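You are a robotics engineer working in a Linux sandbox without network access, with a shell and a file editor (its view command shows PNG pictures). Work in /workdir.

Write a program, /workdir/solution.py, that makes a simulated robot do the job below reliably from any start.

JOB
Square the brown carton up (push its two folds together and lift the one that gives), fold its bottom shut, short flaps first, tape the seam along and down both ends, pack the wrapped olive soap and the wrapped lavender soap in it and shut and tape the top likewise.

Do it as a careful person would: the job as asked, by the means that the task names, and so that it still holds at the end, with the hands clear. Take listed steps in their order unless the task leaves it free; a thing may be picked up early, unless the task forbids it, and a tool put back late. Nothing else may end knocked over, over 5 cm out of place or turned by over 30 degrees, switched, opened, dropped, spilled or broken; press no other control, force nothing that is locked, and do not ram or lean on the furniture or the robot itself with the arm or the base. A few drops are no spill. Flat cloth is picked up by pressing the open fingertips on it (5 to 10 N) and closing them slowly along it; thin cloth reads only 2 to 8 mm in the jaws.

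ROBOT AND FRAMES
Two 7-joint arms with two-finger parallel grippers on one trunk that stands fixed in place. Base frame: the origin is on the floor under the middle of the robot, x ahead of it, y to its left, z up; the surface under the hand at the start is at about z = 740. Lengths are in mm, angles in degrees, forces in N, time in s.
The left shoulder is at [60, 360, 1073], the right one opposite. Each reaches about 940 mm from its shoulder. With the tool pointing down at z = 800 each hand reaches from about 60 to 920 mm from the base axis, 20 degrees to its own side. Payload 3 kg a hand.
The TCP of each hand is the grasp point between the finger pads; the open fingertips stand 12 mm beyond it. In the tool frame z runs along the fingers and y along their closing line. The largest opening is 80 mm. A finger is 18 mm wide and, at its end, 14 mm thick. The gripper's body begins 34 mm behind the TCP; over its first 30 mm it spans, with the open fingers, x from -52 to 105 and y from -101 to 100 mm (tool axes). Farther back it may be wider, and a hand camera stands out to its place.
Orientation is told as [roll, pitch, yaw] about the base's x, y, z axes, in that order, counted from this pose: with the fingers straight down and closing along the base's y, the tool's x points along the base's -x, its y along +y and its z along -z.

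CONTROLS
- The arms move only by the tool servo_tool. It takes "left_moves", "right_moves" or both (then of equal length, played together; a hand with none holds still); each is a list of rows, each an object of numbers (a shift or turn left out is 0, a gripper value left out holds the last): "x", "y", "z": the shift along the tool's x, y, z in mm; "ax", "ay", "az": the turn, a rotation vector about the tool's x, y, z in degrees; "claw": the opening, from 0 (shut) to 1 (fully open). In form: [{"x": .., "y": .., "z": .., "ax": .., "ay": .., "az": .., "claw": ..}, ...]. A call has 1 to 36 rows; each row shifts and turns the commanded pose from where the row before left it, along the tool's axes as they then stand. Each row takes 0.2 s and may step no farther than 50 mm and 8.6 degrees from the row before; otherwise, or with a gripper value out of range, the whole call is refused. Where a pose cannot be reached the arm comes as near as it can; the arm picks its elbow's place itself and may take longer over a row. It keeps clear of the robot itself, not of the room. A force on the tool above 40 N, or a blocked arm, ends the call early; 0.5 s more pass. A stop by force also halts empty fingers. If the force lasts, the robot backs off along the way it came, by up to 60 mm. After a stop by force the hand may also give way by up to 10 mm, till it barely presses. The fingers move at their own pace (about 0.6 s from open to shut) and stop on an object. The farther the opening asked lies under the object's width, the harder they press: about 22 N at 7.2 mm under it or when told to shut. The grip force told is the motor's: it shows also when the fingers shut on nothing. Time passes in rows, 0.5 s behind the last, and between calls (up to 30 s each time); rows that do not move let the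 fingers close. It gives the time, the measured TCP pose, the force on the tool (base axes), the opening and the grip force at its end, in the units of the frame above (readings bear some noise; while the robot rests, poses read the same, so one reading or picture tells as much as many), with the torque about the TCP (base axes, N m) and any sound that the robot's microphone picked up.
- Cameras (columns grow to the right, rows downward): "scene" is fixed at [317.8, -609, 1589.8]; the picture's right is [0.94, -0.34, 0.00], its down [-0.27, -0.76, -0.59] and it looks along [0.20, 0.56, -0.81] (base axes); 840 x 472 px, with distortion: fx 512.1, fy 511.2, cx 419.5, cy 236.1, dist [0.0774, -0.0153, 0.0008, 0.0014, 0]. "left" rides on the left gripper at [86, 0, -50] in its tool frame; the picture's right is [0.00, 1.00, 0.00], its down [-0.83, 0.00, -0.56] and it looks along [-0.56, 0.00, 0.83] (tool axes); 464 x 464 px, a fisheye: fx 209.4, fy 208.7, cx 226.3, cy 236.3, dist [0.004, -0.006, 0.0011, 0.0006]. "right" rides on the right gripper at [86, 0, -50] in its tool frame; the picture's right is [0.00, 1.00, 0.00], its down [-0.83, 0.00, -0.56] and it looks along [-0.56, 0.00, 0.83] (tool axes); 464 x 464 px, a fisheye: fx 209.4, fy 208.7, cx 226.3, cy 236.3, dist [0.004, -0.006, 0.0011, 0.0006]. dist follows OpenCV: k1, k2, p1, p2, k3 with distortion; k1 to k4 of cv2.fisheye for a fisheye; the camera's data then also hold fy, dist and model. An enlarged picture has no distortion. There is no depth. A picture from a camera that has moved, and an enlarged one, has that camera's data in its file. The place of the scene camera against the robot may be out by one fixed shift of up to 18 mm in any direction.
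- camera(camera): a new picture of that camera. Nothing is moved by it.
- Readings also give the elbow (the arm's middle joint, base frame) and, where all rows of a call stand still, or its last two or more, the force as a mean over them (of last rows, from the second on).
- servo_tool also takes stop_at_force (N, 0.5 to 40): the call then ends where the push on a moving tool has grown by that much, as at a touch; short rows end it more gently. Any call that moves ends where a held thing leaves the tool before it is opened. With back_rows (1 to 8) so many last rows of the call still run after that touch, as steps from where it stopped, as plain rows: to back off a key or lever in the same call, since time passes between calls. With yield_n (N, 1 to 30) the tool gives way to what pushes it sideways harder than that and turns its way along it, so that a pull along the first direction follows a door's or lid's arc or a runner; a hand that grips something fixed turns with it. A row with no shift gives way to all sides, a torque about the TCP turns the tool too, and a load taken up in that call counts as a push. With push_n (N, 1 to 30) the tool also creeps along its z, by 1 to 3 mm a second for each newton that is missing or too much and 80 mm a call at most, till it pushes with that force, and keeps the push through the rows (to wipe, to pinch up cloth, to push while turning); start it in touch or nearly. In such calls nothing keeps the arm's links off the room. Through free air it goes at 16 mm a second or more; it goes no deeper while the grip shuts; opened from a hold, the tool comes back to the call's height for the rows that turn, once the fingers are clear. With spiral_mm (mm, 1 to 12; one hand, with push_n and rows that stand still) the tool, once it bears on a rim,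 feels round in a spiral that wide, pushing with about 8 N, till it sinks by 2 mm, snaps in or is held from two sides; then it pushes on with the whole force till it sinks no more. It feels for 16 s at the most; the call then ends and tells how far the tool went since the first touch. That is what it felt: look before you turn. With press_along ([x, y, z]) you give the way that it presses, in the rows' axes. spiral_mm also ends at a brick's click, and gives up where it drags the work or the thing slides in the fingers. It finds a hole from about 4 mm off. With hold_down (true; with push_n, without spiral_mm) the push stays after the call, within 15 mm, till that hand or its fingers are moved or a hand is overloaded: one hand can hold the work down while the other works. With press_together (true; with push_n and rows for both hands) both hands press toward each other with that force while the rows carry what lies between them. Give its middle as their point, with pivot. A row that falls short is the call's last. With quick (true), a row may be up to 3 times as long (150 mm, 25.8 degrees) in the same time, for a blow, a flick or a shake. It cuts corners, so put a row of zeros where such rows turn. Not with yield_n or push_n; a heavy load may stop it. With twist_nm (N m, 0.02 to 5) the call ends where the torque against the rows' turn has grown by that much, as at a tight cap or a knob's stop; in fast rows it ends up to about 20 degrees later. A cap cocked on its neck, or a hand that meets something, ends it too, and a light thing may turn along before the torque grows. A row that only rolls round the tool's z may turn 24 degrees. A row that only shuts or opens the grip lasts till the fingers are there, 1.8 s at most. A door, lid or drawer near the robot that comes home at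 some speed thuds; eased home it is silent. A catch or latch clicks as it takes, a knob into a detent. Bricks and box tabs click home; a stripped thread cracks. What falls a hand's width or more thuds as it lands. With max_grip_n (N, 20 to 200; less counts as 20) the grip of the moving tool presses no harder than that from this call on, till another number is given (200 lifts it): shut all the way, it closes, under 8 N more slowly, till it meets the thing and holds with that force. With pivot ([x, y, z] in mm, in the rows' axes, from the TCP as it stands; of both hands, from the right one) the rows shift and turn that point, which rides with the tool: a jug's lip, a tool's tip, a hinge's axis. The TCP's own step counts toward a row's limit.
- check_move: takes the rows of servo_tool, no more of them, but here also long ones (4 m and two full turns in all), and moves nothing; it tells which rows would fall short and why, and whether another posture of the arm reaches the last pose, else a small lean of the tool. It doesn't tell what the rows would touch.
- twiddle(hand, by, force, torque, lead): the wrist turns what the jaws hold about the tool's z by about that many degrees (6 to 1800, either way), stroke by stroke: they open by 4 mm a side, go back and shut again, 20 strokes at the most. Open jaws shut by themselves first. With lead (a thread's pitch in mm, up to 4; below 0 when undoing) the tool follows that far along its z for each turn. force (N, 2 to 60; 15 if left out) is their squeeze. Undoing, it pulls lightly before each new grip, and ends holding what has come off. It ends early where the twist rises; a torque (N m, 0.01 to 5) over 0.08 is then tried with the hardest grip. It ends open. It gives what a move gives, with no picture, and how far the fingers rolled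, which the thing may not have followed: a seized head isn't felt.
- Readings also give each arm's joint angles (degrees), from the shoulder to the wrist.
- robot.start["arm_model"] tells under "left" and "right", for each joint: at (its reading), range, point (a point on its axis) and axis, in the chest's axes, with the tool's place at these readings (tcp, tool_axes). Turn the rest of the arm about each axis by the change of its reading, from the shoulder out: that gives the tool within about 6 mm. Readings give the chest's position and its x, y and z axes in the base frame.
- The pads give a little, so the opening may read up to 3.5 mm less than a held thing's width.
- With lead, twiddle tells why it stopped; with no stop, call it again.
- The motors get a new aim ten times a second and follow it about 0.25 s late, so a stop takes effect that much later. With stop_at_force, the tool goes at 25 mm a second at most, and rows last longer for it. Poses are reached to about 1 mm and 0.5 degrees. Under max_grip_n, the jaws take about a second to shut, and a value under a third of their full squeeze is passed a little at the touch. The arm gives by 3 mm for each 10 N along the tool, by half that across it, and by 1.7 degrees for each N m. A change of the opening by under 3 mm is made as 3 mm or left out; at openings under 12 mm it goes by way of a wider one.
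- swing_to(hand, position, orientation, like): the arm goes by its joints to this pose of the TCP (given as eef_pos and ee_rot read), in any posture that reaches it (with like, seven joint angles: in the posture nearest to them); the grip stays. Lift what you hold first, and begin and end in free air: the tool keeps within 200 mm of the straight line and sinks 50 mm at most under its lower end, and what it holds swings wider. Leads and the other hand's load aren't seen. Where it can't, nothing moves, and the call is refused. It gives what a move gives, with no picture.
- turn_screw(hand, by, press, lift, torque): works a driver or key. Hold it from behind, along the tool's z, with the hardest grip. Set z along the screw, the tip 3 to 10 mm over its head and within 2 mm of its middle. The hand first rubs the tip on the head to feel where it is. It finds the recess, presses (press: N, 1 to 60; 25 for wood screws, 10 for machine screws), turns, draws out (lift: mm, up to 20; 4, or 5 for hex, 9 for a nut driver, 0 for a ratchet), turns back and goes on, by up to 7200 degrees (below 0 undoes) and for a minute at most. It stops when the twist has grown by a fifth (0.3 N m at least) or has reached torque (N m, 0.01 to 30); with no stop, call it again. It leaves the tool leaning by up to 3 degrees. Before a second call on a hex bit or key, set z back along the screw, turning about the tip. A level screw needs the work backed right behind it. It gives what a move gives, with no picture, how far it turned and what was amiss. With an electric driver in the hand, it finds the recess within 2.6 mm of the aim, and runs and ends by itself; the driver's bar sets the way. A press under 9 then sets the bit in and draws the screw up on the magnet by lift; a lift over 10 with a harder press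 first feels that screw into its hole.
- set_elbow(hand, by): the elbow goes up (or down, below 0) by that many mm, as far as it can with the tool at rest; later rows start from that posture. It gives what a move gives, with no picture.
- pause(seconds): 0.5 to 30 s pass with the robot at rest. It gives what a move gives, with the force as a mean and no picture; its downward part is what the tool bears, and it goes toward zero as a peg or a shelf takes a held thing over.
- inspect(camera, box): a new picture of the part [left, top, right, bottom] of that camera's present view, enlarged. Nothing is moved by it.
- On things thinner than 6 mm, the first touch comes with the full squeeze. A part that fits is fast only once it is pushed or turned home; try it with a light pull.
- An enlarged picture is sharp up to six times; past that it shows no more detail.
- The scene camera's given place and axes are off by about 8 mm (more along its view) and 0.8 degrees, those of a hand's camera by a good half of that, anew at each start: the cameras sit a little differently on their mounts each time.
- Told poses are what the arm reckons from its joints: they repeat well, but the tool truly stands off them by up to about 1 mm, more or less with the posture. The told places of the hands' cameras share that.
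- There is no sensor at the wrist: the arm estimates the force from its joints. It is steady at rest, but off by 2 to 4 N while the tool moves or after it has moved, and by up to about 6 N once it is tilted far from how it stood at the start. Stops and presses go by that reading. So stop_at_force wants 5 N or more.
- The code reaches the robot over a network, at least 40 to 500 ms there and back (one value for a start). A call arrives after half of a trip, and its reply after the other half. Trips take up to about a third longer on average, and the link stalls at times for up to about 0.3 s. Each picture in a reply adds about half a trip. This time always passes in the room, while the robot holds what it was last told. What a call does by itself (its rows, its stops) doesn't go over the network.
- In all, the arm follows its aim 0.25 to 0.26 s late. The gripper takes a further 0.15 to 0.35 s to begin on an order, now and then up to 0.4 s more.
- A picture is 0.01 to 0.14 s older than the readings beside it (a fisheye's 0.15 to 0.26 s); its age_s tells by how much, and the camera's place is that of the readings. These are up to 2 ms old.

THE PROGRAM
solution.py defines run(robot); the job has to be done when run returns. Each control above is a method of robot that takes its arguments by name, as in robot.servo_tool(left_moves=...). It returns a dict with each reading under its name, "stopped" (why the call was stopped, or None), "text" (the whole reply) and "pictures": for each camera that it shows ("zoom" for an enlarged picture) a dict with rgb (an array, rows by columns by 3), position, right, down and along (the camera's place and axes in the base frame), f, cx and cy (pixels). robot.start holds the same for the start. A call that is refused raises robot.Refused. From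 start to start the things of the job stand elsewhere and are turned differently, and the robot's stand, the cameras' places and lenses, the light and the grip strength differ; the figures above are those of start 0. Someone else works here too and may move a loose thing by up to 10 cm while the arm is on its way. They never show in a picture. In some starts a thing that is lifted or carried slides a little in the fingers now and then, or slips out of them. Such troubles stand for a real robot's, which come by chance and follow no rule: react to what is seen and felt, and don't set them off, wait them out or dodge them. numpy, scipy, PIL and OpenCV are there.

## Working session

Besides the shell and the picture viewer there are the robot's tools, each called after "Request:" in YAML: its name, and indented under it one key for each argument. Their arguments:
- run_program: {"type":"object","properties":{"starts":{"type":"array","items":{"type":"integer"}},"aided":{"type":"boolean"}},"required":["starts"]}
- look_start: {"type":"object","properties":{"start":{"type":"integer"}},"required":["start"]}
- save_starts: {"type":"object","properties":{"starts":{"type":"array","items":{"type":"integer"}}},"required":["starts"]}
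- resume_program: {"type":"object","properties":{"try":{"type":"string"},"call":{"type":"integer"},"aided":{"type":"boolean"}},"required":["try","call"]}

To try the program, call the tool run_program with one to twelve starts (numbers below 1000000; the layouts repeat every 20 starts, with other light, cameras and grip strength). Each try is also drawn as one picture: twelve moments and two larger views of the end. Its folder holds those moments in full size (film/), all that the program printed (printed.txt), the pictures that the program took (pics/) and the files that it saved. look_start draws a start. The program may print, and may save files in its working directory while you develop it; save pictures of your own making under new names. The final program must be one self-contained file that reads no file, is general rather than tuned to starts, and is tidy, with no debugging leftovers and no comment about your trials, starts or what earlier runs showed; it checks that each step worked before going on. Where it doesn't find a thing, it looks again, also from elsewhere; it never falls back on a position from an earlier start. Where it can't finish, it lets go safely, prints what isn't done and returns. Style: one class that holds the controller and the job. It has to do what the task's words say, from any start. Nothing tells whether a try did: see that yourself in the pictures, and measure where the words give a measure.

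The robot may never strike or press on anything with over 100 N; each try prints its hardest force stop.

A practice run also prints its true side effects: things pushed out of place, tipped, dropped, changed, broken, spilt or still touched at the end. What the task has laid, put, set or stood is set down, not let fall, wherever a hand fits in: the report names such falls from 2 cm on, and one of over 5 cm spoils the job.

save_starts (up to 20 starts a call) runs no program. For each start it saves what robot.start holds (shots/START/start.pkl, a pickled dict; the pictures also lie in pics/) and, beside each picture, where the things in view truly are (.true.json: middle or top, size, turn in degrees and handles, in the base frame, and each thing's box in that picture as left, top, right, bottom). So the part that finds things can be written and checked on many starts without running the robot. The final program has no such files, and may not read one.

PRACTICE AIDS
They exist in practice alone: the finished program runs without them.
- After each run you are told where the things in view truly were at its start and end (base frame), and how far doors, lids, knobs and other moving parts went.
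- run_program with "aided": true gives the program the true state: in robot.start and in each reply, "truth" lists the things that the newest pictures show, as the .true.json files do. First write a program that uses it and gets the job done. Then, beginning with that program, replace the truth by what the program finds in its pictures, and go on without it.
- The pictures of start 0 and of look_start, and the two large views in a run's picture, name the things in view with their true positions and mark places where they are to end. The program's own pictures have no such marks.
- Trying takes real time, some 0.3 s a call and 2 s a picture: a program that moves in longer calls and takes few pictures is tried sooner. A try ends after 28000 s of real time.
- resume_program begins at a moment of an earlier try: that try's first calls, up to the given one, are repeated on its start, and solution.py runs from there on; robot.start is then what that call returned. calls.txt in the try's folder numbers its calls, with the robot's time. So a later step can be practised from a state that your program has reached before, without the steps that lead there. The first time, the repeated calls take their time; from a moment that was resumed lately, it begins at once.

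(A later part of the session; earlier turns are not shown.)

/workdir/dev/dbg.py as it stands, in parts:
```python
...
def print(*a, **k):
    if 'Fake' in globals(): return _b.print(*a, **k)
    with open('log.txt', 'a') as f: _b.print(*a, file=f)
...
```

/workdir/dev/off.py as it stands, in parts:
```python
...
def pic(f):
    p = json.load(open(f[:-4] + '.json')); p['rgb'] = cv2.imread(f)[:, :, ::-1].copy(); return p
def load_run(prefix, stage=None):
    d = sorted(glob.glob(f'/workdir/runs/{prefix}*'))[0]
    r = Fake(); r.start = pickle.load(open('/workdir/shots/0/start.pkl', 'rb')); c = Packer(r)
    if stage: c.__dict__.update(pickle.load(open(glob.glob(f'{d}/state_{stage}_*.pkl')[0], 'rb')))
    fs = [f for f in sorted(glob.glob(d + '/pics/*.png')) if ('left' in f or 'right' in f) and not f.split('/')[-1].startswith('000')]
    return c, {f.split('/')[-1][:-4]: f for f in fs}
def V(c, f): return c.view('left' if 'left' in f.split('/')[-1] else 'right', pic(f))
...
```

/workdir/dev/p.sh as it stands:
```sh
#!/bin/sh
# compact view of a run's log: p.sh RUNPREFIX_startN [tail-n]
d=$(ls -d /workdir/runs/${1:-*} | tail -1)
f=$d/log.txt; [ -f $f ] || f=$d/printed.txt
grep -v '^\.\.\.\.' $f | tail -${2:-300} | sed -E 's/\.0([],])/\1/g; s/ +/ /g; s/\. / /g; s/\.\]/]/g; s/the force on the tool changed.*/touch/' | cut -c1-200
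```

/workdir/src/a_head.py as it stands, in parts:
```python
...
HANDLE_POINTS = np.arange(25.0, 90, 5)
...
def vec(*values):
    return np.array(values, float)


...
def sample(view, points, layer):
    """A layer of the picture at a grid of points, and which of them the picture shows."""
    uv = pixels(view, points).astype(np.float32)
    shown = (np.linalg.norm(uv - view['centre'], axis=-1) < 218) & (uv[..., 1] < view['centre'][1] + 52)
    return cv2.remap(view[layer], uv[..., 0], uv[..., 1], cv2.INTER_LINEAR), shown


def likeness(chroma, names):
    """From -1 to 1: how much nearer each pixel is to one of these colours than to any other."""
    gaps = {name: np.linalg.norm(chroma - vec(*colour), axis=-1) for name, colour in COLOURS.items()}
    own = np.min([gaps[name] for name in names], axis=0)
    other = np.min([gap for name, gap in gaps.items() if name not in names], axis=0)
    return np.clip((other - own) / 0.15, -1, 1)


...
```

Request:
run_program:
  starts: [13,6,9,14,17]
  aided: true

```text
start 13: the program ran to its end; ended at 1021 s after 615 calls; force stops 2, the hardest at 40 N; side effects: none; picture: runs/050_start13/film.png
truly, at the start (base frame, mm): brown carton middle [653.0, -86.0, 742.0], turned -80.0 degrees; wrapped olive soap middle [493.0, 187.0, 760.0], turned -162.0 degrees; brown carton inside top [609.0, -93.0, 818.0], turned -80.0 degrees; wrapped lavender soap middle [734.0, 190.0, 760.0], turned 34.0 degrees; brown carton back bottom flap middle [591.0, -249.0, 751.0], turned to 0.0 degrees (shut 90.0, open 0.0); brown carton front bottom flap middle [565.0, -101.0, 742.0], turned to 0.0 degrees (shut 90.0, open 0.0); brown carton left bottom flap middle [563.0, -66.0, 748.0], turned to 0.0 degrees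 (shut 90.0, open 0.0); brown carton back wall middle [679.0, -233.0, 751.0], turned to 178.0 degrees (shut 90.0, open 0.0); brown carton left wall middle [647.0, -51.0, 748.0], turned to 2.0 degrees (shut 90.0, open 0.0); brown carton right bottom flap middle [601.0, -283.0, 744.0], turned to -0.0 degrees (shut 90.0, open 0.0); brown carton right wall middle [685.0, -268.0, 744.0], turned to 2.0 degrees (shut 90.0, open 0.0); brown carton back top flap middle [766.0, -218.0, 751.0], turned to 0.0 degrees (shut 90.0, open 0.0); brown carton front top flap middle [740.0, -70.0, 742.0], turned to 0.0 degrees (shut 90.0, open 0.0); brown carton left top flap middle [730.0, -36.0, 748.0], turned to 0.0 degrees (shut 90.0, open 0.0); brown carton right top flap middle [768.0, -253.0, 744.0], turned to -0.0 degrees (shut 90.0, open 0.0); red tape gun middle [639.0, -486.0, 769.0], turned 10.0 degrees
truly, at the end (base frame, mm): brown carton middle [565.0, 24.0, 866.0], turned 12.0 degrees; wrapped olive soap middle [485.0, 419.0, 760.0], turned 180.0 degrees; brown carton inside top [550.0, 99.0, 911.0], turned 12.0 degrees; wrapped lavender soap middle [712.0, 399.0, 760.0], turned 140.0 degrees; brown carton back bottom flap middle [547.0, 138.0, 917.0], turned to 90.0 degrees (shut 90.0, open 0.0); brown carton left bottom flap middle [480.0, 84.0, 913.0], turned to 89.7 degrees (shut 90.0, open 0.0); brown carton front bottom flap middle [557.0, 61.0, 917.0], turned to 89.7 degrees (shut 90.0, open 0.0); brown carton back wall middle [540.0, 175.0, 866.0], turned to 92.2 degrees (shut 90.0, open 0.0); brown carton right bottom flap middle [624.0, 115.0, 913.0], turned to 89.7 degrees (shut 90.0, open 0.0); brown carton left wall middle [443.0, 77.0, 866.0], turned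 to 87.8 degrees (shut 90.0, open 0.0); brown carton right wall middle [662.0, 122.0, 866.0], turned to 87.8 degrees (shut 90.0, open 0.0); brown carton back top flap middle [540.0, 174.0, 778.0], turned to 2.0 degrees (shut 90.0, open 0.0); brown carton left top flap middle [443.0, 77.0, 782.0], turned to 0.0 degrees (shut 90.0, open 0.0); brown carton front top flap middle [565.0, 24.0, 778.0], turned to -0.0 degrees (shut 90.0, open 0.0); brown carton right top flap middle [662.0, 122.0, 782.0], turned to -0.0 degrees (shut 90.0, open 0.0); red tape gun middle [659.0, -75.0, 767.0], turned -135.0 degrees
truly, parts that move: brown carton back bottom flap turns from 90 (shut) to 0 (open) degrees: 0 at the start, -81.1 to 90.3 on the way, 90 at the end; brown carton front bottom flap turns from 90 (shut) to 0 (open) degrees: 0 at the start, -82.7 to 90.3 on the way, 89.7 at the end; brown carton left bottom flap turns from 90 (shut) to 0 (open) degrees: 0 at the start, 0 to 167.9 on the way, 89.7 at the end; brown carton back wall turns from 90 (shut) to 0 (open) degrees: 178 at the start, 45.1 to 178 on the way, 92.2 at the end; brown carton left wall turns from 90 (shut) to 0 (open) degrees: 2 at the start, 2 to 134.9 on the way, 87.8 at the end; brown carton right bottom flap turns from 90 (shut) to 0 (open) degrees: -0 at the start, -0 to 168.8 on the way, 89.7 at the end; brown carton right wall turns from 90 (shut) to 0 (open) degrees: 2 at the start, 2 to 134.9 on the way, 87.8 at the end; brown carton back top flap turns from 90 (shut) to 0 (open) degrees: 0 at the start, -0.2 to 2 on the way, 2 at the end
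FAILED a thing cannot be found any more

start 6: the program ran to its end; ended at 944 s after 478 calls; force stops 1, the hardest at 40 N; side effects: parcel back bottom is still touched; parcel front bottom is still touched; parcel gun is still touched; picture: runs/050_start6/film.png
truly, at the start (base frame, mm): brown carton middle [649.0, -23.0, 742.0], turned -90.0 degrees; wrapped olive soap middle [513.0, 224.0, 760.0], turned -121.0 degrees; brown carton inside top [604.0, -23.0, 818.0], turned -90.0 degrees; wrapped lavender soap middle [751.0, 186.0, 760.0], turned 110.0 degrees; brown carton back wall middle [649.0, -173.0, 751.0], turned to 178.0 degrees (shut 90.0, open 0.0); brown carton back top flap middle [738.0, -173.0, 751.0], turned to 0.0 degrees (shut 90.0, open 0.0); brown carton right wall middle [649.0, -209.0, 744.0], turned to 2.0 degrees (shut 90.0, open 0.0); brown carton right top flap middle [734.0, -208.0, 744.0], turned to -0.0 degrees (shut 90.0, open 0.0); brown carton back bottom flap middle [560.0, -173.0, 751.0], turned to 0.0 degrees (shut 90.0, open 0.0); brown carton right bottom flap middle [564.0, -209.0, 744.0], turned to -0.0 degrees (shut 90.0, open 0.0); brown carton front top flap middle [738.0, -23.0, 742.0], turned to 0.0 degrees (shut 90.0, open 0.0); brown carton left wall middle [649.0, 12.0, 748.0], turned to 2.0 degrees (shut 90.0, open 0.0); brown carton left top flap middle [734.0, 12.0, 748.0], turned to 0.0 degrees (shut 90.0, open 0.0); brown carton front bottom flap middle [560.0, -24.0, 742.0], turned to 0.0 degrees (shut 90.0, open 0.0); brown carton left bottom flap middle [564.0, 12.0, 748.0], turned to 0.0 degrees (shut 90.0, open 0.0); red tape gun middle [689.0, -486.0, 769.0], turned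 10.0 degrees
truly, at the end (base frame, mm): brown carton middle [563.0, 10.0, 866.0], turned 4.0 degrees; wrapped olive soap middle [514.0, 410.0, 760.0], turned 0.0 degrees; brown carton inside top [558.0, 86.0, 911.0], turned 4.0 degrees; wrapped lavender soap middle [709.0, 391.0, 760.0], turned 140.0 degrees; brown carton right bottom flap middle [634.0, 93.0, 913.0], turned to 89.7 degrees (shut 90.0, open 0.0); red tape gun middle [347.0, 65.0, 970.0], turned 3.0 degrees; brown carton back bottom flap middle [562.0, 125.0, 917.0], turned to 89.9 degrees (shut 90.0, open 0.0); brown carton right wall middle [673.0, 94.0, 866.0], turned to 87.4 degrees (shut 90.0, open 0.0); brown carton front bottom flap middle [560.0, 48.0, 917.0], turned to 89.7 degrees (shut 90.0, open 0.0); brown carton back wall middle [559.0, 163.0, 866.0], turned to 92.6 degrees (shut 90.0, open 0.0); brown carton left bottom flap middle [488.0, 80.0, 913.0], turned to 89.7 degrees (shut 90.0, open 0.0); brown carton right top flap middle [673.0, 94.0, 782.0], turned to -0.0 degrees (shut 90.0, open 0.0); brown carton left wall middle [449.0, 79.0, 866.0], turned to 87.4 degrees (shut 90.0, open 0.0); brown carton back top flap middle [559.0, 163.0, 778.0], turned to 0.0 degrees (shut 90.0, open 0.0); brown carton front top flap middle [563.0, 11.0, 778.0], turned to 1.3 degrees (shut 90.0, open 0.0); brown carton left top flap middle [449.0, 79.0, 782.0], turned to 0.0 degrees (shut 90.0, open 0.0)
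truly, parts that move: brown carton back wall turns from 90 (shut) to 0 (open) degrees: 178 at the start, 45.1 to 178 on the way, 92.6 at the end; brown carton back top flap turns from 90 (shut) to 0 (open) degrees: 0 at the start, -0.8 to 1.1 on the way, 0 at the end; brown carton right wall turns from 90 (shut) to 0 (open) degrees: 2 at the start, 2 to 134.9 on the way, 87.4 at the end; brown carton right top flap turns from 90 (shut) to 0 (open) degrees: -0 at the start, -0 to -0 on the way, -0 at the end; brown carton back bottom flap turns from 90 (shut) to 0 (open) degrees: 0 at the start, -82.4 to 90.3 on the way, 89.9 at the end; brown carton right bottom flap turns from 90 (shut) to 0 (open) degrees: -0 at the start, -0 to 169.4 on the way, 89.7 at the end; brown carton front top flap turns from 90 (shut) to 0 (open) degrees: 0 at the start, 0 to 2.3 on the way, 1.3 at the end; brown carton left wall turns from 90 (shut) to 0 (open) degrees: 2 at the start, 2 to 134.9 on the way, 87.4 at the end
FAILED the tape does not take hold

start 9: the program ran to its end; ended at 375 s after 196 calls; force stops 8, the hardest at 72 N; side effects: parcel gun is still touched; picture: runs/050_start9/film.png
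truly, at the start (base frame, mm): wrapped olive soap middle [302.0, 89.0, 760.0], turned 90.0 degrees; brown carton inside top [526.0, 21.0, 818.0], turned -118.0 degrees; wrapped lavender soap middle [476.0, 214.0, 760.0], turned 121.0 degrees; brown carton back wall middle [495.0, -133.0, 751.0], turned to 178.0 degrees (shut 90.0, open 0.0); brown carton back top flap middle [574.0, -174.0, 751.0], turned to 0.0 degrees (shut 90.0, open 0.0); brown carton right wall middle [479.0, -164.0, 744.0], turned to 2.0 degrees (shut 90.0, open 0.0); brown carton right top flap middle [554.0, -203.0, 744.0], turned to -0.0 degrees (shut 90.0, open 0.0); brown carton back bottom flap middle [417.0, -91.0, 751.0], turned to 0.0 degrees (shut 90.0, open 0.0); brown carton front top flap middle [644.0, -42.0, 742.0], turned to 0.0 degrees (shut 90.0, open 0.0); brown carton right bottom flap middle [404.0, -124.0, 744.0], turned to -0.0 degrees (shut 90.0, open 0.0); brown carton left wall middle [582.0, 31.0, 748.0], turned to 2.0 degrees (shut 90.0, open 0.0); brown carton left top flap middle [657.0, -9.0, 748.0], turned to 0.0 degrees (shut 90.0, open 0.0); brown carton front bottom flap middle [487.0, 41.0, 742.0], turned to 0.0 degrees (shut 90.0, open 0.0); brown carton left bottom flap middle [506.0, 71.0, 748.0], turned to 0.0 degrees (shut 90.0, open 0.0); leaflet middle [833.0, -186.0, 873.0], turned -101.0 degrees
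truly, at the end (base frame, mm): brown carton middle [547.0, 32.0, 866.0], turned 5.0 degrees; wrapped olive soap middle [410.0, 351.0, 760.0], turned -180.0 degrees; wrapped lavender soap middle [469.0, 440.0, 760.0], turned -179.0 degrees; red tape gun middle [620.0, -55.0, 889.0], turned -148.0 degrees; brown carton right bottom flap middle [617.0, 116.0, 913.0], turned to 89.7 degrees (shut 90.0, open 0.0); brown carton back bottom flap middle [543.0, 147.0, 917.0], turned to 89.9 degrees (shut 90.0, open 0.0); brown carton front bottom flap middle [543.0, 70.0, 917.0], turned to 89.7 degrees (shut 90.0, open 0.0); brown carton left bottom flap middle [470.0, 100.0, 913.0], turned to 89.7 degrees (shut 90.0, open 0.0); brown carton front top flap middle [547.0, 32.0, 778.0], turned to 0.7 degrees (shut 90.0, open 0.0); brown carton back wall middle [540.0, 185.0, 866.0], turned to 92.6 degrees (shut 90.0, open 0.0); brown carton left wall middle [432.0, 99.0, 866.0], turned to 87.4 degrees (shut 90.0, open 0.0); leaflet middle [833.0, -186.0, 873.0], turned -101.0 degrees; brown carton left top flap middle [432.0, 99.0, 782.0], turned to 0.0 degrees (shut 90.0, open 0.0); brown carton back top flap middle [540.0, 184.0, 778.0], turned to 1.0 degrees (shut 90.0, open 0.0)
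truly, parts that move: brown carton back wall turns from 90 (shut) to 0 (open) degrees: 178 at the start, 45.1 to 178 on the way, 92.6 at the end; brown carton back top flap turns from 90 (shut) to 0 (open) degrees: 0 at the start, -0.5 to 1 on the way, 1 at the end; brown carton right wall turns from 90 (shut) to 0 (open) degrees: 2 at the start, 2 to 134.9 on the way, 87.4 at the end; brown carton right top flap turns from 90 (shut) to 0 (open) degrees: -0 at the start, -0 to -0 on the way, -0 at the end; brown carton back bottom flap turns from 90 (shut) to 0 (open) degrees: 0 at the start, -81.4 to 90.3 on the way, 89.9 at the end; brown carton front top flap turns from 90 (shut) to 0 (open) degrees: 0 at the start, 0 to 2 on the way, 0.7 at the end; brown carton right bottom flap turns from 90 (shut) to 0 (open) degrees: -0 at the start, -0 to 169.2 on the way, 89.7 at the end; brown carton left wall turns from 90 (shut) to 0 (open) degrees: 2 at the start, 2 to 134.9 on the way, 87.4 at the end
FAILED the right hand does not get through

start 14: the program ran to its end; ended at 391 s after 253 calls; force stops 4, the hardest at 47 N; side effects: none; picture: runs/050_start14/film.png
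truly, at the start (base frame, mm): brown carton middle [490.0, -112.0, 742.0], turned -99.0 degrees; wrapped olive soap middle [356.0, 185.0, 760.0], turned 167.0 degrees; brown carton inside top [446.0, -105.0, 818.0], turned -99.0 degrees; wrapped lavender soap middle [477.0, 143.0, 760.0], turned -80.0 degrees; leaflet middle [746.0, -70.0, 873.0], turned -100.0 degrees; brown carton back top flap middle [554.0, -274.0, 751.0], turned to 0.0 degrees (shut 90.0, open 0.0); brown carton right top flap middle [544.0, -308.0, 744.0], turned to -0.0 degrees (shut 90.0, open 0.0); brown carton front top flap middle [578.0, -126.0, 742.0], turned to 0.0 degrees (shut 90.0, open 0.0); brown carton left top flap middle [579.0, -91.0, 748.0], turned to 0.0 degrees (shut 90.0, open 0.0); brown carton back wall middle [466.0, -260.0, 751.0], turned to 178.0 degrees (shut 90.0, open 0.0); brown carton right wall middle [460.0, -295.0, 744.0], turned to 2.0 degrees (shut 90.0, open 0.0); brown carton left wall middle [495.0, -78.0, 748.0], turned to 2.0 degrees (shut 90.0, open 0.0); brown carton left bottom flap middle [412.0, -64.0, 748.0], turned to 0.0 degrees (shut 90.0, open 0.0); brown carton back bottom flap middle [378.0, -246.0, 751.0], turned to 0.0 degrees (shut 90.0, open 0.0); brown carton right bottom flap middle [377.0, -281.0, 744.0], turned to -0.0 degrees (shut 90.0, open 0.0); brown carton front bottom flap middle [402.0, -98.0, 742.0], turned to 0.0 degrees (shut 90.0, open 0.0)
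truly, at the end (base frame, mm): brown carton middle [437.0, 232.0, 866.0], turned 4.0 degrees; wrapped olive soap middle [588.0, 420.0, 760.0], turned 179.0 degrees; brown carton inside top [431.0, 309.0, 911.0], turned 4.0 degrees; wrapped lavender soap middle [694.0, 289.0, 760.0], turned 0.0 degrees; brown carton front bottom flap middle [434.0, 270.0, 917.0], turned to 90.0 degrees (shut 90.0, open 0.0); brown carton left bottom flap middle [361.0, 302.0, 913.0], turned to 89.7 degrees (shut 90.0, open 0.0); brown carton right bottom flap middle [507.0, 316.0, 913.0], turned to 89.7 degrees (shut 90.0, open 0.0); brown carton back bottom flap middle [434.0, 347.0, 917.0], turned to 89.8 degrees (shut 90.0, open 0.0); brown carton left wall middle [323.0, 300.0, 866.0], turned to 87.9 degrees (shut 90.0, open 0.0); brown carton front top flap middle [437.0, 232.0, 778.0], turned to 0.1 degrees (shut 90.0, open 0.0); red tape gun middle [480.0, 194.0, 769.0], turned -167.0 degrees; brown carton right wall middle [546.0, 317.0, 866.0], turned to 87.9 degrees (shut 90.0, open 0.0); brown carton back wall middle [431.0, 386.0, 866.0], turned to 92.1 degrees (shut 90.0, open 0.0); brown carton left top flap middle [323.0, 300.0, 782.0], turned to 0.0 degrees (shut 90.0, open 0.0); leaflet middle [746.0, -70.0, 873.0], turned -100.0 degrees
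truly, parts that move: brown carton back top flap turns from 90 (shut) to 0 (open) degrees: 0 at the start, -0.3 to 1.5 on the way, 1.4 at the end; brown carton right top flap turns from 90 (shut) to 0 (open) degrees: -0 at the start, -0 to 0.1 on the way, 0.1 at the end; brown carton front top flap turns from 90 (shut) to 0 (open) degrees: 0 at the start, 0 to 0.9 on the way, 0.1 at the end; brown carton left top flap turns from 90 (shut) to 0 (open) degrees: 0 at the start, 0 to 0 on the way, 0 at the end; brown carton back wall turns from 90 (shut) to 0 (open) degrees: 178 at the start, 45.2 to 178 on the way, 92.1 at the end; brown carton right wall turns from 90 (shut) to 0 (open) degrees: 2 at the start, 2 to 134.9 on the way, 87.9 at the end; brown carton left wall turns from 90 (shut) to 0 (open) degrees: 2 at the start, 2 to 134.8 on the way, 87.9 at the end; brown carton left bottom flap turns from 90 (shut) to 0 (open) degrees: 0 at the start, 0 to 162.3 on the way, 89.7 at the end
FAILED a thing cannot be found any more

start 17: the program ran to its end; ended at 757 s after 395 calls; force stops 3, the hardest at 43 N; side effects: none; picture: runs/050_start17/film.png
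truly, at the start (base frame, mm): brown carton middle [496.0, -128.0, 742.0], turned -87.0 degrees; wrapped olive soap middle [491.0, 109.0, 760.0], turned 112.0 degrees; brown carton inside top [452.0, -131.0, 818.0], turned -87.0 degrees; wrapped lavender soap middle [618.0, 106.0, 760.0], turned -31.0 degrees; brown carton back top flap middle [593.0, -273.0, 751.0], turned to 0.0 degrees (shut 90.0, open 0.0); brown carton back wall middle [505.0, -278.0, 751.0], turned to 178.0 degrees (shut 90.0, open 0.0); brown carton front top flap middle [585.0, -124.0, 742.0], turned to 0.0 degrees (shut 90.0, open 0.0); brown carton back bottom flap middle [416.0, -283.0, 751.0], turned to 0.0 degrees (shut 90.0, open 0.0); brown carton left top flap middle [579.0, -89.0, 748.0], turned to 0.0 degrees (shut 90.0, open 0.0); red tape gun middle [589.0, -536.0, 769.0], turned 10.0 degrees; leaflet middle [872.0, -126.0, 873.0], turned -109.0 degrees; brown carton left wall middle [495.0, -93.0, 748.0], turned to 2.0 degrees (shut 90.0, open 0.0); brown carton front bottom flap middle [408.0, -133.0, 742.0], turned to 0.0 degrees (shut 90.0, open 0.0); brown carton left bottom flap middle [410.0, -98.0, 748.0], turned to 0.0 degrees (shut 90.0, open 0.0)
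truly, at the end (base frame, mm): brown carton middle [716.0, 96.0, 866.0], turned 88.0 degrees; wrapped olive soap middle [487.0, 420.0, 760.0], turned 180.0 degrees; brown carton inside top [639.0, 99.0, 911.0], turned 88.0 degrees; wrapped lavender soap middle [427.0, 321.0, 760.0], turned 0.0 degrees; brown carton left bottom flap middle [638.0, 29.0, 913.0], turned to 89.7 degrees (shut 90.0, open 0.0); brown carton back bottom flap middle [601.0, 107.0, 917.0], turned to 89.6 degrees (shut 90.0, open 0.0); brown carton right bottom flap middle [640.0, 176.0, 913.0], turned to 89.7 degrees (shut 90.0, open 0.0); brown carton front bottom flap middle [678.0, 98.0, 917.0], turned to 89.6 degrees (shut 90.0, open 0.0); brown carton left wall middle [635.0, -10.0, 866.0], turned to 87.4 degrees (shut 90.0, open 0.0); brown carton back wall middle [562.0, 108.0, 866.0], turned to 92.6 degrees (shut 90.0, open 0.0); brown carton right wall middle [643.0, 214.0, 866.0], turned to 87.4 degrees (shut 90.0, open 0.0); brown carton left top flap middle [635.0, -11.0, 781.0], turned to -2.2 degrees (shut 90.0, open 0.0); leaflet middle [891.0, -130.0, 873.0], turned -105.0 degrees; brown carton front top flap middle [711.0, 96.0, 778.0], turned to 6.8 degrees (shut 90.0, open 0.0); brown carton back top flap middle [562.0, 108.0, 778.0], turned to -0.2 degrees (shut 90.0, open 0.0); brown carton right top flap middle [643.0, 213.0, 781.0], turned to 1.1 degrees (shut 90.0, open 0.0)
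truly, parts that move: brown carton back top flap turns from 90 (shut) to 0 (open) degrees: 0 at the start, -0.5 to 2.5 on the way, -0.2 at the end; brown carton back wall turns from 90 (shut) to 0 (open) degrees: 178 at the start, 45 to 178 on the way, 92.6 at the end; brown carton front top flap turns from 90 (shut) to 0 (open) degrees: 0 at the start, 0 to 6.8 on the way, 6.8 at the end; brown carton back bottom flap turns from 90 (shut) to 0 (open) degrees: 0 at the start, -82.6 to 90.3 on the way, 89.6 at the end; brown carton left top flap turns from 90 (shut) to 0 (open) degrees: 0 at the start, -2.2 to 0 on the way, -2.2 at the end; brown carton left wall turns from 90 (shut) to 0 (open) degrees: 2 at the start, 2 to 135 on the way, 87.4 at the end; brown carton front bottom flap turns from 90 (shut) to 0 (open) degrees: 0 at the start, -82.2 to 90.3 on the way, 89.6 at the end; brown carton left bottom flap turns from 90 (shut) to 0 (open) degrees: 0 at the start, 0 to 165.8 on the way, 89.7 at the end
FAILED the hands do not get through
```

```bash
cd /workdir; for s in 13 6 9 14 17; do echo == $s; sh dev/p.sh 050_start$s 1000 | sed -n '/^== 9/,$p' | grep -v -E "^(q |carry|grip|\[[0-9]+\] standing)" | sed -E 's/seat \[[^]]*\] \[[^]]*\]/seat/; s/ FL \[[^]]*\]//' | head -19 | cut -c1-150; done
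```

```text
== 13
== 9 fold_long_flaps call 142
[146|249s] held C [541, 17, 866] y2.0 t90 W88 b:90,90,87,88 t:0,-0,1,1 FR [ 1 1 -2]
gun [ 640.2 -484 10.3] [ 639 -486 10]
seat 2.2 0.6
[161] start true [145.9 -8.3 -68.4] in-hand [-0.2 0.1 -0.3] turn 0.0 pitch 0.6 FR [ 1 0 -8] w 22.0 
[163] rolled to (108, -68) true [126.7 -9.4 -70.6] in-hand [-3.1 13.1 -0.8] turn 4.3 pitch 0.6 FR [ 6 2 -6] w 23.1 
[165] rolled to (104, 22) true [104.9 -7.3 20.6] in-hand [-1.6 1.4 -0.8] turn 0.3 pitch 0.7 FR [ 1 0 -5] w 22.0 rr
 STOP 166 stopped in row 8 (right hand): touch
[167] touch [-1.7 0 0.6] true [104.9 -7.3 13.6] in-hand [-1.8 2 -0.7] turn 0.4 pitch 0.7 FR [-1 -1 -3] w 22.0 rrr
[169] rolled to (20, 11) true [22.3 -7.6 13.1] in-hand [-1.7 1.2 -0.9] turn 0.4 pitch 0.3 FR [ 3 -0 4] w 22.0 rr
[173] rolled to (-100, 11) true [-94.8 -8.3 13.6] in-hand [-1.7 2.1 -1 ] turn 0.6 pitch 0.4 FR [4 4 6] w 22.0 rrr
[178] rolled to (-119, -56) true [-123.3 -8.4 -63.8] in-hand [-0.2 -6.7 -1 ] turn -2.1 pitch 0.2 FR [ 1 3 -4] w 22.7 r
[181] cut true [-154.6 -7 -62.6] in-hand [-0.5 -7.4 -0.2] turn -2.2 pitch 0.9 FR [ 1 0 -5] w 22.7 r
Trying again, as the tape is not cut.
 >> 183 the left forearm leant on something, up to 13 N
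 >> 183 heard: snap
 STOP 183 stopped in row 12 (left hand): the force on the tool passed its limit at 40 N (the readings are from after the stop); the commanded pose is 
 STOP 189 stopped in row 3 (right hand): touch
gun [ 659.1 -483.6 8.6] [ 657 -484 9]
== 6
== 9 fold_long_flaps call 142
[146|245s] held C [558, 13, 866] y2.0 t90 W88 b:90,90,87,88 t:0,-0,1,1 FR [ 0 0 -0]
gun [ 691.6 -487 9.9] [ 689 -486 10]
seat 2.5 0.7
[161] start true [142.8 -8.5 -65.8] in-hand [ 2 -0.9 0.1] turn -0.3 pitch 0.6 FR [ 2 -0 -8] w 22.0 
[163] rolled to (108, -68) true [128 -9.9 -70 ] in-hand [-1 16.4 0 ] turn 5.3 pitch 0.4 FR [ 8 -0 -9] w 23.2 
[165] rolled to (104, 22) true [103.3 -9.1 22.6] in-hand [-0.1 1.1 0.6] turn 0.4 pitch 1.0 FR [ 2 -1 -9] w 22.0 
Trying again, as the tape does not take hold.
gun [ 698.2 -487.1 9.8] [ 695 -487 10]
[183|322s] held C [558, 13, 866] y2.0 t90 W88 b:90,90,88,89 t:0,-0,2,1 FR [ 1 -2 -0]
gun [ 698.6 -488.2 10 ] [ 695 -487 10]
seat 2.9 1.6
[198] start true [148.2 -8.6 -65.9] in-hand [2 1.4 2.3] turn 0.5 pitch 1.0 FR [ 2 -0 -10] w 22.0 
[200] rolled to (108, -68) true [125.9 -8.9 -69.1] in-hand [-0 11.5 2.5] turn 3.8 pitch 1.0 FR [ 6 -0 -8] w 22.8 
[202] rolled to (104, 22) true [106.9 -8.4 22.1] in-hand [0.1 1.9 2.3] turn 0.6 pitch 1.0 FR [ 2 -1 -9] w 22.0 
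Trying again, as the tape does not take hold.
gun [ 697.3 -487.1 10 ] [ 695 -487 10]
[220|400s] held C [558, 12, 866] y2.0 t90 W87 b:90,90,88,88 t:0,-0,1,1 FR [ 1 1 -1]
gun [ 697.7 -487.3 10.3] [ 695 -487 10]
== 9
== 9 fold_long_flaps call 142
[146|252s] held C [536, 32, 866] y3.0 t90 Wnan b:90,90,87,88 t:0,nan,1,1 FR [-0 -0 2]
gun [ 488 -536.6 9.8] [ 489 -536 10]
seat 1.2 0.0
[162] start true [146.1 -2.8 -67.5] in-hand [-0.8 0.5 1.2] turn 0.1 pitch -0.2 FR [ 1 -2 -1] w 22.0 
[164] rolled to (108, -68) true [124.7 -3.2 -69.8] in-hand [-2.2 6.3 1.4] turn 2.0 pitch 0.0 FR [ 9 -0 -1] w 22.4 
[166] rolled to (104, 22) true [106.5 -2.9 21 ] in-hand [-2.3 2.5 1.8] turn 0.8 pitch 0.2 FR [ 2 -1 -1] w 22.0 rrr
 STOP 167 stopped in row 8 (right hand): touch
[168] touch [-2.7 0 0 ] true [106.5 -2.9 14 ] in-hand [-2.2 2.7 1.7] turn 0.9 pitch 0.2 FR [ 1 -0 0] w 22.0 rrr
[170] rolled to (20, 11) true [22.5 -0.6 14 ] in-hand [-2.2 1.9 1.3] turn 0.7 pitch -0.3 FR [ 3 -0 6] w 22.0 rr
[174] rolled to (-100, 11) true [-96.4 -0.4 13.8] in-hand [-2.7 0.6 1.7] turn 0.3 pitch -0.2 FR [ 3 -1 9] w 22.0 rrr
[179] rolled to (-119, -56) true [-119.2 -1.3 -57 ] in-hand [-1.7 0.4 1.7] turn 0.1 pitch -0.1 FR [ 2 -1 -3] w 22.0 rrr
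[182] cut true [-148.9 -2.7 -57.3] in-hand [-2.2 0.9 1.1] turn 0.2 pitch -0.4 FR [ 2 -2 -1] w 22.0 rrr
Trying again, as the tape is not cut.
 >> 184 the left forearm leant on something, up to 15 N
 >> 184 heard: snap
 STOP 184 stopped in row 12 (left hand): the force on the tool passed its limit at 40 N (the readings are from after the stop); the commanded pose is 
 STOP 187 stopped in row 24 (right hand): the force on the tool passed its limit at 48 N (the readings are from after the stop); the commanded pose is
Trying again, as the right hand does not get through.
== 14
== 9 fold_long_flaps call 143
[147|248s] held C [448, 116, 866] y5.0 t90 Wnan b:90,90,87,88 t:0,nan,1,1 FR [ 1 -1 -0]
gun [ 490.7 -535.2 9.5] [ 489 -536 10]
seat -0.3 -2.0
[163] start true [146.8 2.4 -63.6] in-hand [3.6 1.6 0 ] turn 0.3 pitch 0.5 FR [-1 1 -2] w 21.8 
[165] rolled to (108, -68) true [126.2 1 -64.9] in-hand [ 2.5 9.1 -0.3] turn 2.7 pitch 0.7 FR [ 5 2 -2] w 22.4 
[167] rolled to (104, 22) true [108.2 2.6 25.8] in-hand [3 4.3 0.6] turn 1.1 pitch 1.0 FR [-1 1 -0] w 21.8 rr
 STOP 168 stopped in row 11 (right hand): touch
[169] touch [ 2.7 -0 -2 ] true [105.7 2.5 14.3] in-hand [3.4 2.3 0.4] turn 0.6 pitch 1.1 FR [-2 2 -0] w 21.8 rr
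[171] rolled to (20, 11) true [22.1 4.2 13.4] in-hand [2.9 1.8 0.5] turn 0.4 pitch 0.8 FR [1 3 9] w 21.8 rr
[175] rolled to (-100, 11) true [-97.1 3.8 14 ] in-hand [3.2 0.5 0.5] turn 0.0 pitch 0.5 FR [ 0 2 10] w 21.8 rrr
[180] rolled to (-119, -56) true [-117.2 4 -54.8] in-hand [2.4 2.1 1.1] turn 0.3 pitch 0.9 FR [-2 1 -1] w 21.8 r
[183] cut true [-148.7 3.9 -54 ] in-hand [3.3 1.6 0.7] turn 0.3 pitch 0.3 FR [-2 -0 -0] w 21.8 r
Trying again, as the tape is not cut.
 >> 185 the left forearm leant on something, up to 20 N
 >> 185 heard: snap
 STOP 185 stopped in row 12 (right hand): the force on the tool passed its limit at 40 N (the readings are from after the stop); the commanded pose is
 STOP 187 stopped in row 3 (right hand): the force on the tool passed its limit at 40 N (the readings are from after the stop); the commanded pose is 
Trying again, as the right hand does not get through.
== 17
== 9 fold_long_flaps call 142
[146|242s] held C [542, 10, 866] y3.0 t90 Wnan b:90,90,87,87 t:0,nan,1,1 FR [ 1 -0 -0]
gun [ 590.7 -537.1 10.6] [ 589 -536 10]
seat -0.0 -1.8
[161] start true [146.6 0.2 -67.5] in-hand [ 0.5 1.6 -1 ] turn 0.3 pitch 0.1 FR [ 0 3 -5] w 21.8 
[163] rolled to (108, -68) true [127.8 -1.7 -69.2] in-hand [-1.3 9.7 -0.8] turn 3.1 pitch -0.1 FR [ 7 3 -5] w 22.6 
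[165] rolled to (104, 22) true [106.4 -1.1 21.6] in-hand [-0.6 1.6 -1.4] turn 0.4 pitch -0.5 FR [ 1 2 -6] w 21.8 rrr
 STOP 166 stopped in row 8 (right hand): touch
[167] touch [-0.9 -0 -1.8] true [106.8 -0.2 14.5] in-hand [-0.1 2.4 -0.8] turn 0.6 pitch 0.1 FR [ 1 1 -4] w 21.8 rrr
[169] rolled to (20, 11) true [23.3 2.8 13.9] in-hand [-0.4 2.8 -0.8] turn 0.8 pitch 0.1 FR [2 2 3] w 21.8 rr
[173] rolled to (-100, 11) true [-97.7 2.1 14.9] in-hand [ 0.6 0.2 -0.7] turn 0.1 pitch 0.3 FR [2 2 4] w 21.8 rrr
[178] rolled to (-119, -56) true [-119.8 2.5 -55.9] in-hand [ 0.3 0.5 -1 ] turn 0.2 pitch 0.0 FR [ 2 2 -6] w 21.8 rrr
[181] cut true [-149.3 1.9 -55.2] in-hand [ 0.2 0.9 -1.1] turn 0.1 pitch -0.1 FR [ 2 3 -6] w 21.8 rrr
Trying again, as the tape is not cut.
 >> 183 the left forearm leant on something, up to 10 N
 >> 183 heard: snap
 STOP 183 stopped in row 14 (right hand): the force on the tool passed its limit at 40 N (the readings are from after the stop); the commanded pose is
 STOP 189 stopped in row 5 (right hand): touch
gun [ 596.3 -537.4 10 ] [ 595 -536 10]
```

```bash
cd /workdir && grep -E "^(17[0-9]|18[0-4]) " runs/050_start17/q.txt | cut -c1-170; sh dev/p.sh 050_start17 1000 | grep -E "^\[(16[1-9]|17[0-9]|181)\]" | sed -E 's/true.*FR/FR/' | cut -c1-100;  grep -A7 "corner = " runs/047_start10/solution.py | tail -8 | cut -c1-160; sh dev/p.sh 047_start2 1000 | grep -E -A1 "near wall|cut " | cut -c1-170 | head; sh dev/p.sh 047_start13 1000 | grep -E -A1 "near wall|cut " | cut -c1-170 | head
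```

```text
170 servo 286.3 l [441, 269, 999] [22, -24, -8, 156, -7, 43, 22] 58 r [593, 88, 1105] [7, 22, 22, 109, 100, 67, 47] 22
171 servo 287.9 l [596, 281, 999] [21, 2, -12, 129, -1, 45, 13] 58 r [593, 88, 1105] [7, 22, 22, 109, 100, 67, 47] 22
172 servo 291.6 l [596, 281, 998] [21, 2, -12, 129, -1, 44, 13] 58 r [444, 78, 1108] [8, 0, 26, 136, 113, 70, 30] 22
174 servo 294.2 l [596, 281, 998] [21, 2, -12, 129, -1, 44, 13] 58 r [307, 70, 1044] [13, -11, 32, 156, 128, 73, -32] 22
175 servo 296.0 l [608, 90, 968] [30, 16, -4, 115, -3, 45, 33] 58 r [307, 70, 1045] [13, -11, 32, 156, 128, 73, -32] 22
176 servo 297.9 l [609, 90, 932] [33, 19, -6, 116, -1, 41, 31] 58 r [307, 70, 1045] [13, -11, 32, 156, 128, 73, -32] 22
177 servo 305.3 l [610, 90, 932] [33, 19, -6, 116, -1, 41, 31] 58 r [287, 69, 976] [13, 2, 32, 157, 130, 76, -44] 22
179 servo 307.9 l [610, 90, 932] [33, 19, -6, 116, -1, 41, 31] 58 r [333, 72, 1014] [11, -1, 30, 152, 125, 73, -17] 22
180 servo 309.6 l [610, 90, 932] [33, 19, -6, 116, -1, 41, 31] 58 r [291, 69, 1007] [14, -5, 32, 158, 130, 74, -23] 22
182 servo 311.6 l [608, 91, 1056] [32, 9, -6, 110, -2, 57, 31] 58 r [291, 68, 1060] [16, -16, 31, 158, 130, 72, -13] 22
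183 servo 314.9 l [614, 98, 1052] [32, 12, -7, 106, -1, 61, 35] 58 r [541, -39, 1193] [1, -5, 17, 121, 75, 70, 61] 22
184 servo 322.7 l [615, 98, 1052] [32, 12, -7, 107, -1, 60, 35] 58 r [624, -73, 1145] [0, 8, 15, 109, 64, 67, 71] 22
[161] start FR [ 0 3 -5] FL [ 1 -1 10] w 21.8 
[163] rolled to (108, -68) FR [ 7 3 -5] FL [-2 -0 9] w 22.6 
[165] rolled to (104, 22) FR [ 1 2 -6] FL [-1 -0 8] w 21.8 rrr
[167] touch [-0.9 -0 -1.8] FR [ 1 1 -4] FL [ 1 -1 1] w 21.8 rrr
[169] rolled to (20, 11) FR [2 2 3] FL [ 0 -1 0] w 21.8 rr
[173] rolled to (-100, 11) FR [2 2 4] FL [-0 -1 -1] w 21.8 rrr
[178] rolled to (-119, -56) FR [ 2 2 -6] FL [ 1 -0 6] w 21.8 rrr
[181] cut FR [ 2 3 -6] FL [ 2 -1 5] w 21.8 rrr
        corner = ((-116, 11.5), (-124, 9), (-129, 2), (-127, -4), (-119, -5), (-119, -66), (-119, -56))
        self.go('right', *[self.roller(along, height, 60) for along, height in corner], step=5, loaded=True)
        dbg_gun(self, 'near wall')  #D
        whole = 'snap' not in self.heard
        self.go('right', self.roller(-119, -56, 50), self.roller(-119, -56, 41), step=8, loaded=True)
        dbg_gun(self, 'cut')  #D
        self.go('right', self.roller(-150, -56, 45), step=8, loaded=True)
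        self.need(whole and 'snap' in self.heard, 'the tape tears early or is not cut')
[167] near wall true [-121.6 0.5 -60.9] in-hand [ 1.7 0.4 -0.5] turn 0.1 pitch -0.2 FR [-7 -2 -4] FL [2 0 3] w 22.0 rip
 >> 168 heard: snap
[169] cut true [-121.4 0.5 -59.5] in-hand [ 1.3 1.7 -0.5] turn 0.3 pitch -0.4 FR [-10 -3 -2] FL [2 0 3] w 22.0 rip snap
[181] standing [549 88.5 5.5 88.4 1.9] 0.96 err [3.5 1 0.5] W88 b:90,90,90,90 t:0,0,1,0
[180] near wall true [-122.8 -1.9 -60.9] in-hand [-1.4 -1.6 -1.4] turn -0.4 pitch 0.7 FR [-3 2 -5] FL [ 0 -0 11] w 22.2 rip
 >> 181 heard: snap
[182] cut true [-124.6 -2.1 -58.9] in-hand [-0.9 -3.5 -1 ] turn -1.1 pitch 0.5 FR [-2 3 -6] FL [ 0 -1 11] w 22.4 rip snap
 >> 184 right hand out of reach, approached as far as the arm can: row 3 (row 3: the arm would meet the other arm; short by 10.0 mm and 0.0 degrees)
```

```bash
cd /workdir && cat > tmp/t6.py <<'E'
exec(open('/workdir/dev/off.py').read())
A = np.column_stack([(0,1,0),(-0.83,0,-0.56),(-0.56,0,0.83)]); A = Rotation.from_matrix(A).as_matrix()
def widths(c, f, mode):
    v = V(c, f); v['position'], v['axes'] = vec(86,0,-50), A
    rgb = pic(f)['rgb'].astype(np.float32)
    grid = np.stack(np.broadcast_arrays(HANDLE_POINTS[:, None], np.arange(-40, 40, 0.1), -8.0), -1)
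    chroma, _ = sample(v, grid, 'chroma'); red = likeness(chroma, ['red']) > 0
    a, b = red[:, 400:].cumprod(1).sum(1), red[:, 399::-1].cumprod(1).sum(1)
    if mode == 0: return 0.1 * (a + b)
    v['rgb'] = rgb if mode == 1 else (rgb / 255) ** 2.2
    im, _ = sample(v, grid, 'rgb'); out = []
    for row, e0, e1 in zip(im, 400 + a, 400 - b):
        g = np.linalg.norm(np.gradient(cv2.GaussianBlur(row[None], (0, 0), 2)[0], axis=0), axis=1) ** 2
        E = [np.average(np.arange(e - 12, e + 13), weights=g[e - 12:e + 13]) for e in (e0, e1)]
        out.append(0.1 * (E[0] - E[1]))
    return np.array(out)
for s in (13, 6, 9, 14, 17):
    c, fs = load_run(f'050_start{s}', 9)
    R = [f for k, f in fs.items() if 'right' in k]
    held = [k for k, f in enumerate(R) if (lambda im: (im[100:200, 210:240, 0] > 1.8 * im[100:200, 210:240, 1]).mean() > 0.9 and (im[20:250, 200:250, 0] > 1.6 * im[20:250, 200:250, 1]).mean() > 0.95)(pic(f)['rgb'].astype(float))]
    firsts = [k for k in held if k - 1 not in held and k + 1 in held][:3]
    for k in firsts:
        o = []
        for mode in (0, 1, 2):
            w0, w1 = widths(c, R[k], mode), widths(c, R[k + 1], mode); ratio = w0 / w1
            slope, sunk = np.polyfit(86 + (HANDLE_POINTS - 86) * ratio, 42 * (ratio - 1), 1)
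            o.append(f"{-np.degrees(slope):5.1f} {sunk:5.1f} ->{sunk - 173 * slope:5.1f} top {42 * (ratio[-5:].mean() - 1):.2f}")
        print(s, ' | '.join(o))
print(w0, w1)
E
python3 tmp/t6.py
```

```text
13   2.6   2.0 ->  9.7 top -1.16 |   1.5   0.7 ->  5.4 top -1.10 |   1.6   0.4 ->  5.1 top -1.48
13   0.1   0.3 ->  0.7 top 0.04 |  -0.1  -0.1 -> -0.4 top 0.04 |  -0.1  -0.1 -> -0.5 top 0.04
13   3.0   2.7 -> 11.6 top -0.94 |   1.2   0.7 ->  4.5 top -0.69 |   1.1   0.2 ->  3.4 top -1.04
6   3.0   2.1 -> 11.3 top -1.58 |   2.0   1.1 ->  7.3 top -1.40 |   1.6   0.6 ->  5.4 top -1.43
6   3.6   2.7 -> 13.5 top -1.65 |   2.9   1.8 -> 10.5 top -1.68 |   2.4   1.3 ->  8.5 top -1.78
6   2.8   1.8 -> 10.2 top -1.59 |   2.0   1.1 ->  7.0 top -1.37 |   1.6   0.6 ->  5.6 top -1.42
9   1.3   0.8 ->  4.7 top -0.82 |   0.8   0.4 ->  2.8 top -0.52 |   0.5   0.2 ->  1.7 top -0.34
14   0.7  -0.4 ->  1.7 top -1.08 |   0.6   0.1 ->  1.9 top -0.53 |   0.3   0.0 ->  1.0 top -0.40
17   0.6  -0.1 ->  1.7 top -0.77 |   0.2  -0.3 ->  0.4 top -0.51 |   0.3  -0.3 ->  0.5 top -0.71
17   0.2   0.2 ->  0.8 top -0.04 |   0.3   0.3 ->  1.2 top -0.12 |   0.3   0.2 ->  1.1 top -0.10
17   0.5  -0.4 ->  1.0 top -0.89 |   0.3  -0.2 ->  0.7 top -0.44 |   0.4  -0.2 ->  0.9 top -0.58
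[20.2 20.3 20.4 20.6 20.5 20.4 20.5 20.4 20.4 20.4 20.5 20.7 20.7] [20.3 20.6 20.4 20.6 20.7 20.8 20.9 20.9 20.9 20.7 20.8 21.1 20.6]
```

```bash
cd /workdir && for s in 13 17; do echo == $s; sh dev/p.sh 050_start$s 1000 | sed -n '/^== 9/,$p' | grep -E "rolled to \((104|-119)|cut |Trying|held thing|snap" | sed -E 's/seat \[[^]]*\] \[[^]]*\]/seat/; s/ FL \[[^]]*\]//; s/in-hand.*FR/FR/; s/rolled to//' | sed -n '5,22p' | cut -c1-110; done; sh dev/p.sh 050_start6 1000 | grep -E "rolled to \(10|Trying" | sed -E 's/ FL \[[^]]*\]//; s/in-hand.*FR/FR/; s/rolled to//' | tail -19 | grep -v Trying | cut -c1-100
```

```text
== 13
 >> 183 heard: snap
[232]  (104, 22) true [103.6 -9.2 21.6] FR [ 2 1 -4] w 22.0 rr
[245]  (-119, -56) true [-126 -9.3 -66.2] FR [ 4 2 -6] w 23.1 rr
[248] cut true [-158.4 -8.1 -64.4] FR [ 1 -0 -6] w 23.1 rr
Trying again, as the tape is not cut.
 >> 250 heard: snap
[286]  (104, 22) true [103.5 -13.2 19.9] FR [ 1 0 -5] w 22.0 rr
[299]  (-119, -56) true [-128 -14 -67.9] FR [ 3 3 -5] w 23.1 rr
[302] cut true [-161.1 -14.2 -64.6] FR [ 0 2 -7] w 23.1 rr
Trying again, as the tape is not cut.
 >> 304 heard: snap
[353]  (104, 22) true [106.3 -10.5 19.1] FR [-1 2 -5] w 22.0 r
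[366]  (-119, -56) true [-126.8 -7.7 -67.2] FR [ 2 0 -5] w 23.1 r
[369] cut true [-159 -7.5 -64.3] FR [ 0 1 -5] w 23.1 r
Trying again, as the tape is not cut.
 >> 371 heard: snap
[420]  (104, 22) true [104.4 -8.2 19.6] FR [ 2 0 -5] w 22.0 r
[433]  (-119, -56) true [-121.8 -8.9 -59.3] FR [ 3 -1 -6] w 22.4 rr
== 17
 >> 183 heard: snap
[222]  (104, 22) true [105.1 2.1 23.3] FR [ 1 2 -5] w 21.8 rrr
[235]  (-119, -56) true [-118.8 3.4 -57 ] FR [ 1 1 -6] w 21.8 rrr
[238] cut true [-149.5 3 -57.3] FR [ 0 2 -5] w 21.8 rrr
Trying again, as the tape is not cut.
 >> 240 heard: snap
[277]  (104, 22) true [106.5 0.2 21.7] FR [ 1 2 -5] w 21.8 rr
[290]  (-119, -56) true [-117.3 0.6 -56.9] FR [ 0 2 -6] w 21.8 rrr
[293] cut true [-148.3 -0.3 -54.7] FR [ 0 2 -6] w 21.8 rrr
Trying again, as the tape is not cut.
 >> 295 heard: snap
[333]  (104, 22) true [106.4 1.7 22.1] FR [ 1 2 -6] w 21.8 rr
[346]  (-119, -56) true [-120.3 0.9 -57 ] FR [ 1 2 -6] w 21.8 rrr
 >> 347 heard: snap
[349] cut true [-150.6 1.4 -56.8] FR [ 1 2 -6] w 21.8 rrrs
[202]  (104, 22) true [106.9 -8.4 22.1] FR [ 2 -1 -9] w 22.0 
[237]  (108, -68) true [126.7 -8.9 -70.5] FR [ 7 -1 -8] w 23.2 
[239]  (104, 22) true [104.2 -7.6 21.5] FR [ 2 -1 -8] w 22.0 r
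[301]  (108, -68) true [127.4 -9.8 -69.5] FR [ 7 1 -6] w 23.2 
[303]  (104, 22) true [107 -9.3 22.1] FR [ 2 -1 -9] w 22.0 
[338]  (108, -68) true [126.4 -10.5 -67.2] FR [ 8 -1 -6] w 22.8 
[340]  (104, 22) true [105 -9.2 24.6] FR [ 2 -1 -10] w 22.0 rr
[389]  (108, -68) true [124.9 -10.4 -68.2] FR [ 5 -0 -9] w 23.2 
[391]  (104, 22) true [104.4 -9.7 23.6] FR [ 4 -1 -7] w 22.0 
[426]  (108, -68) true [125.5 -8.6 -67.3] FR [ 6 -0 -9] w 23.2 
[428]  (104, 22) true [107.2 -8.1 23.1] FR [ 2 -1 -9] w 22.0 
[463]  (108, -68) true [127.2 -10.1 -67.6] FR [ 8 -3 -9] w 23.2 
[465]  (104, 22) true [103.8 -9.9 23.6] FR [ 2 0 -9] w 22.0 r
```

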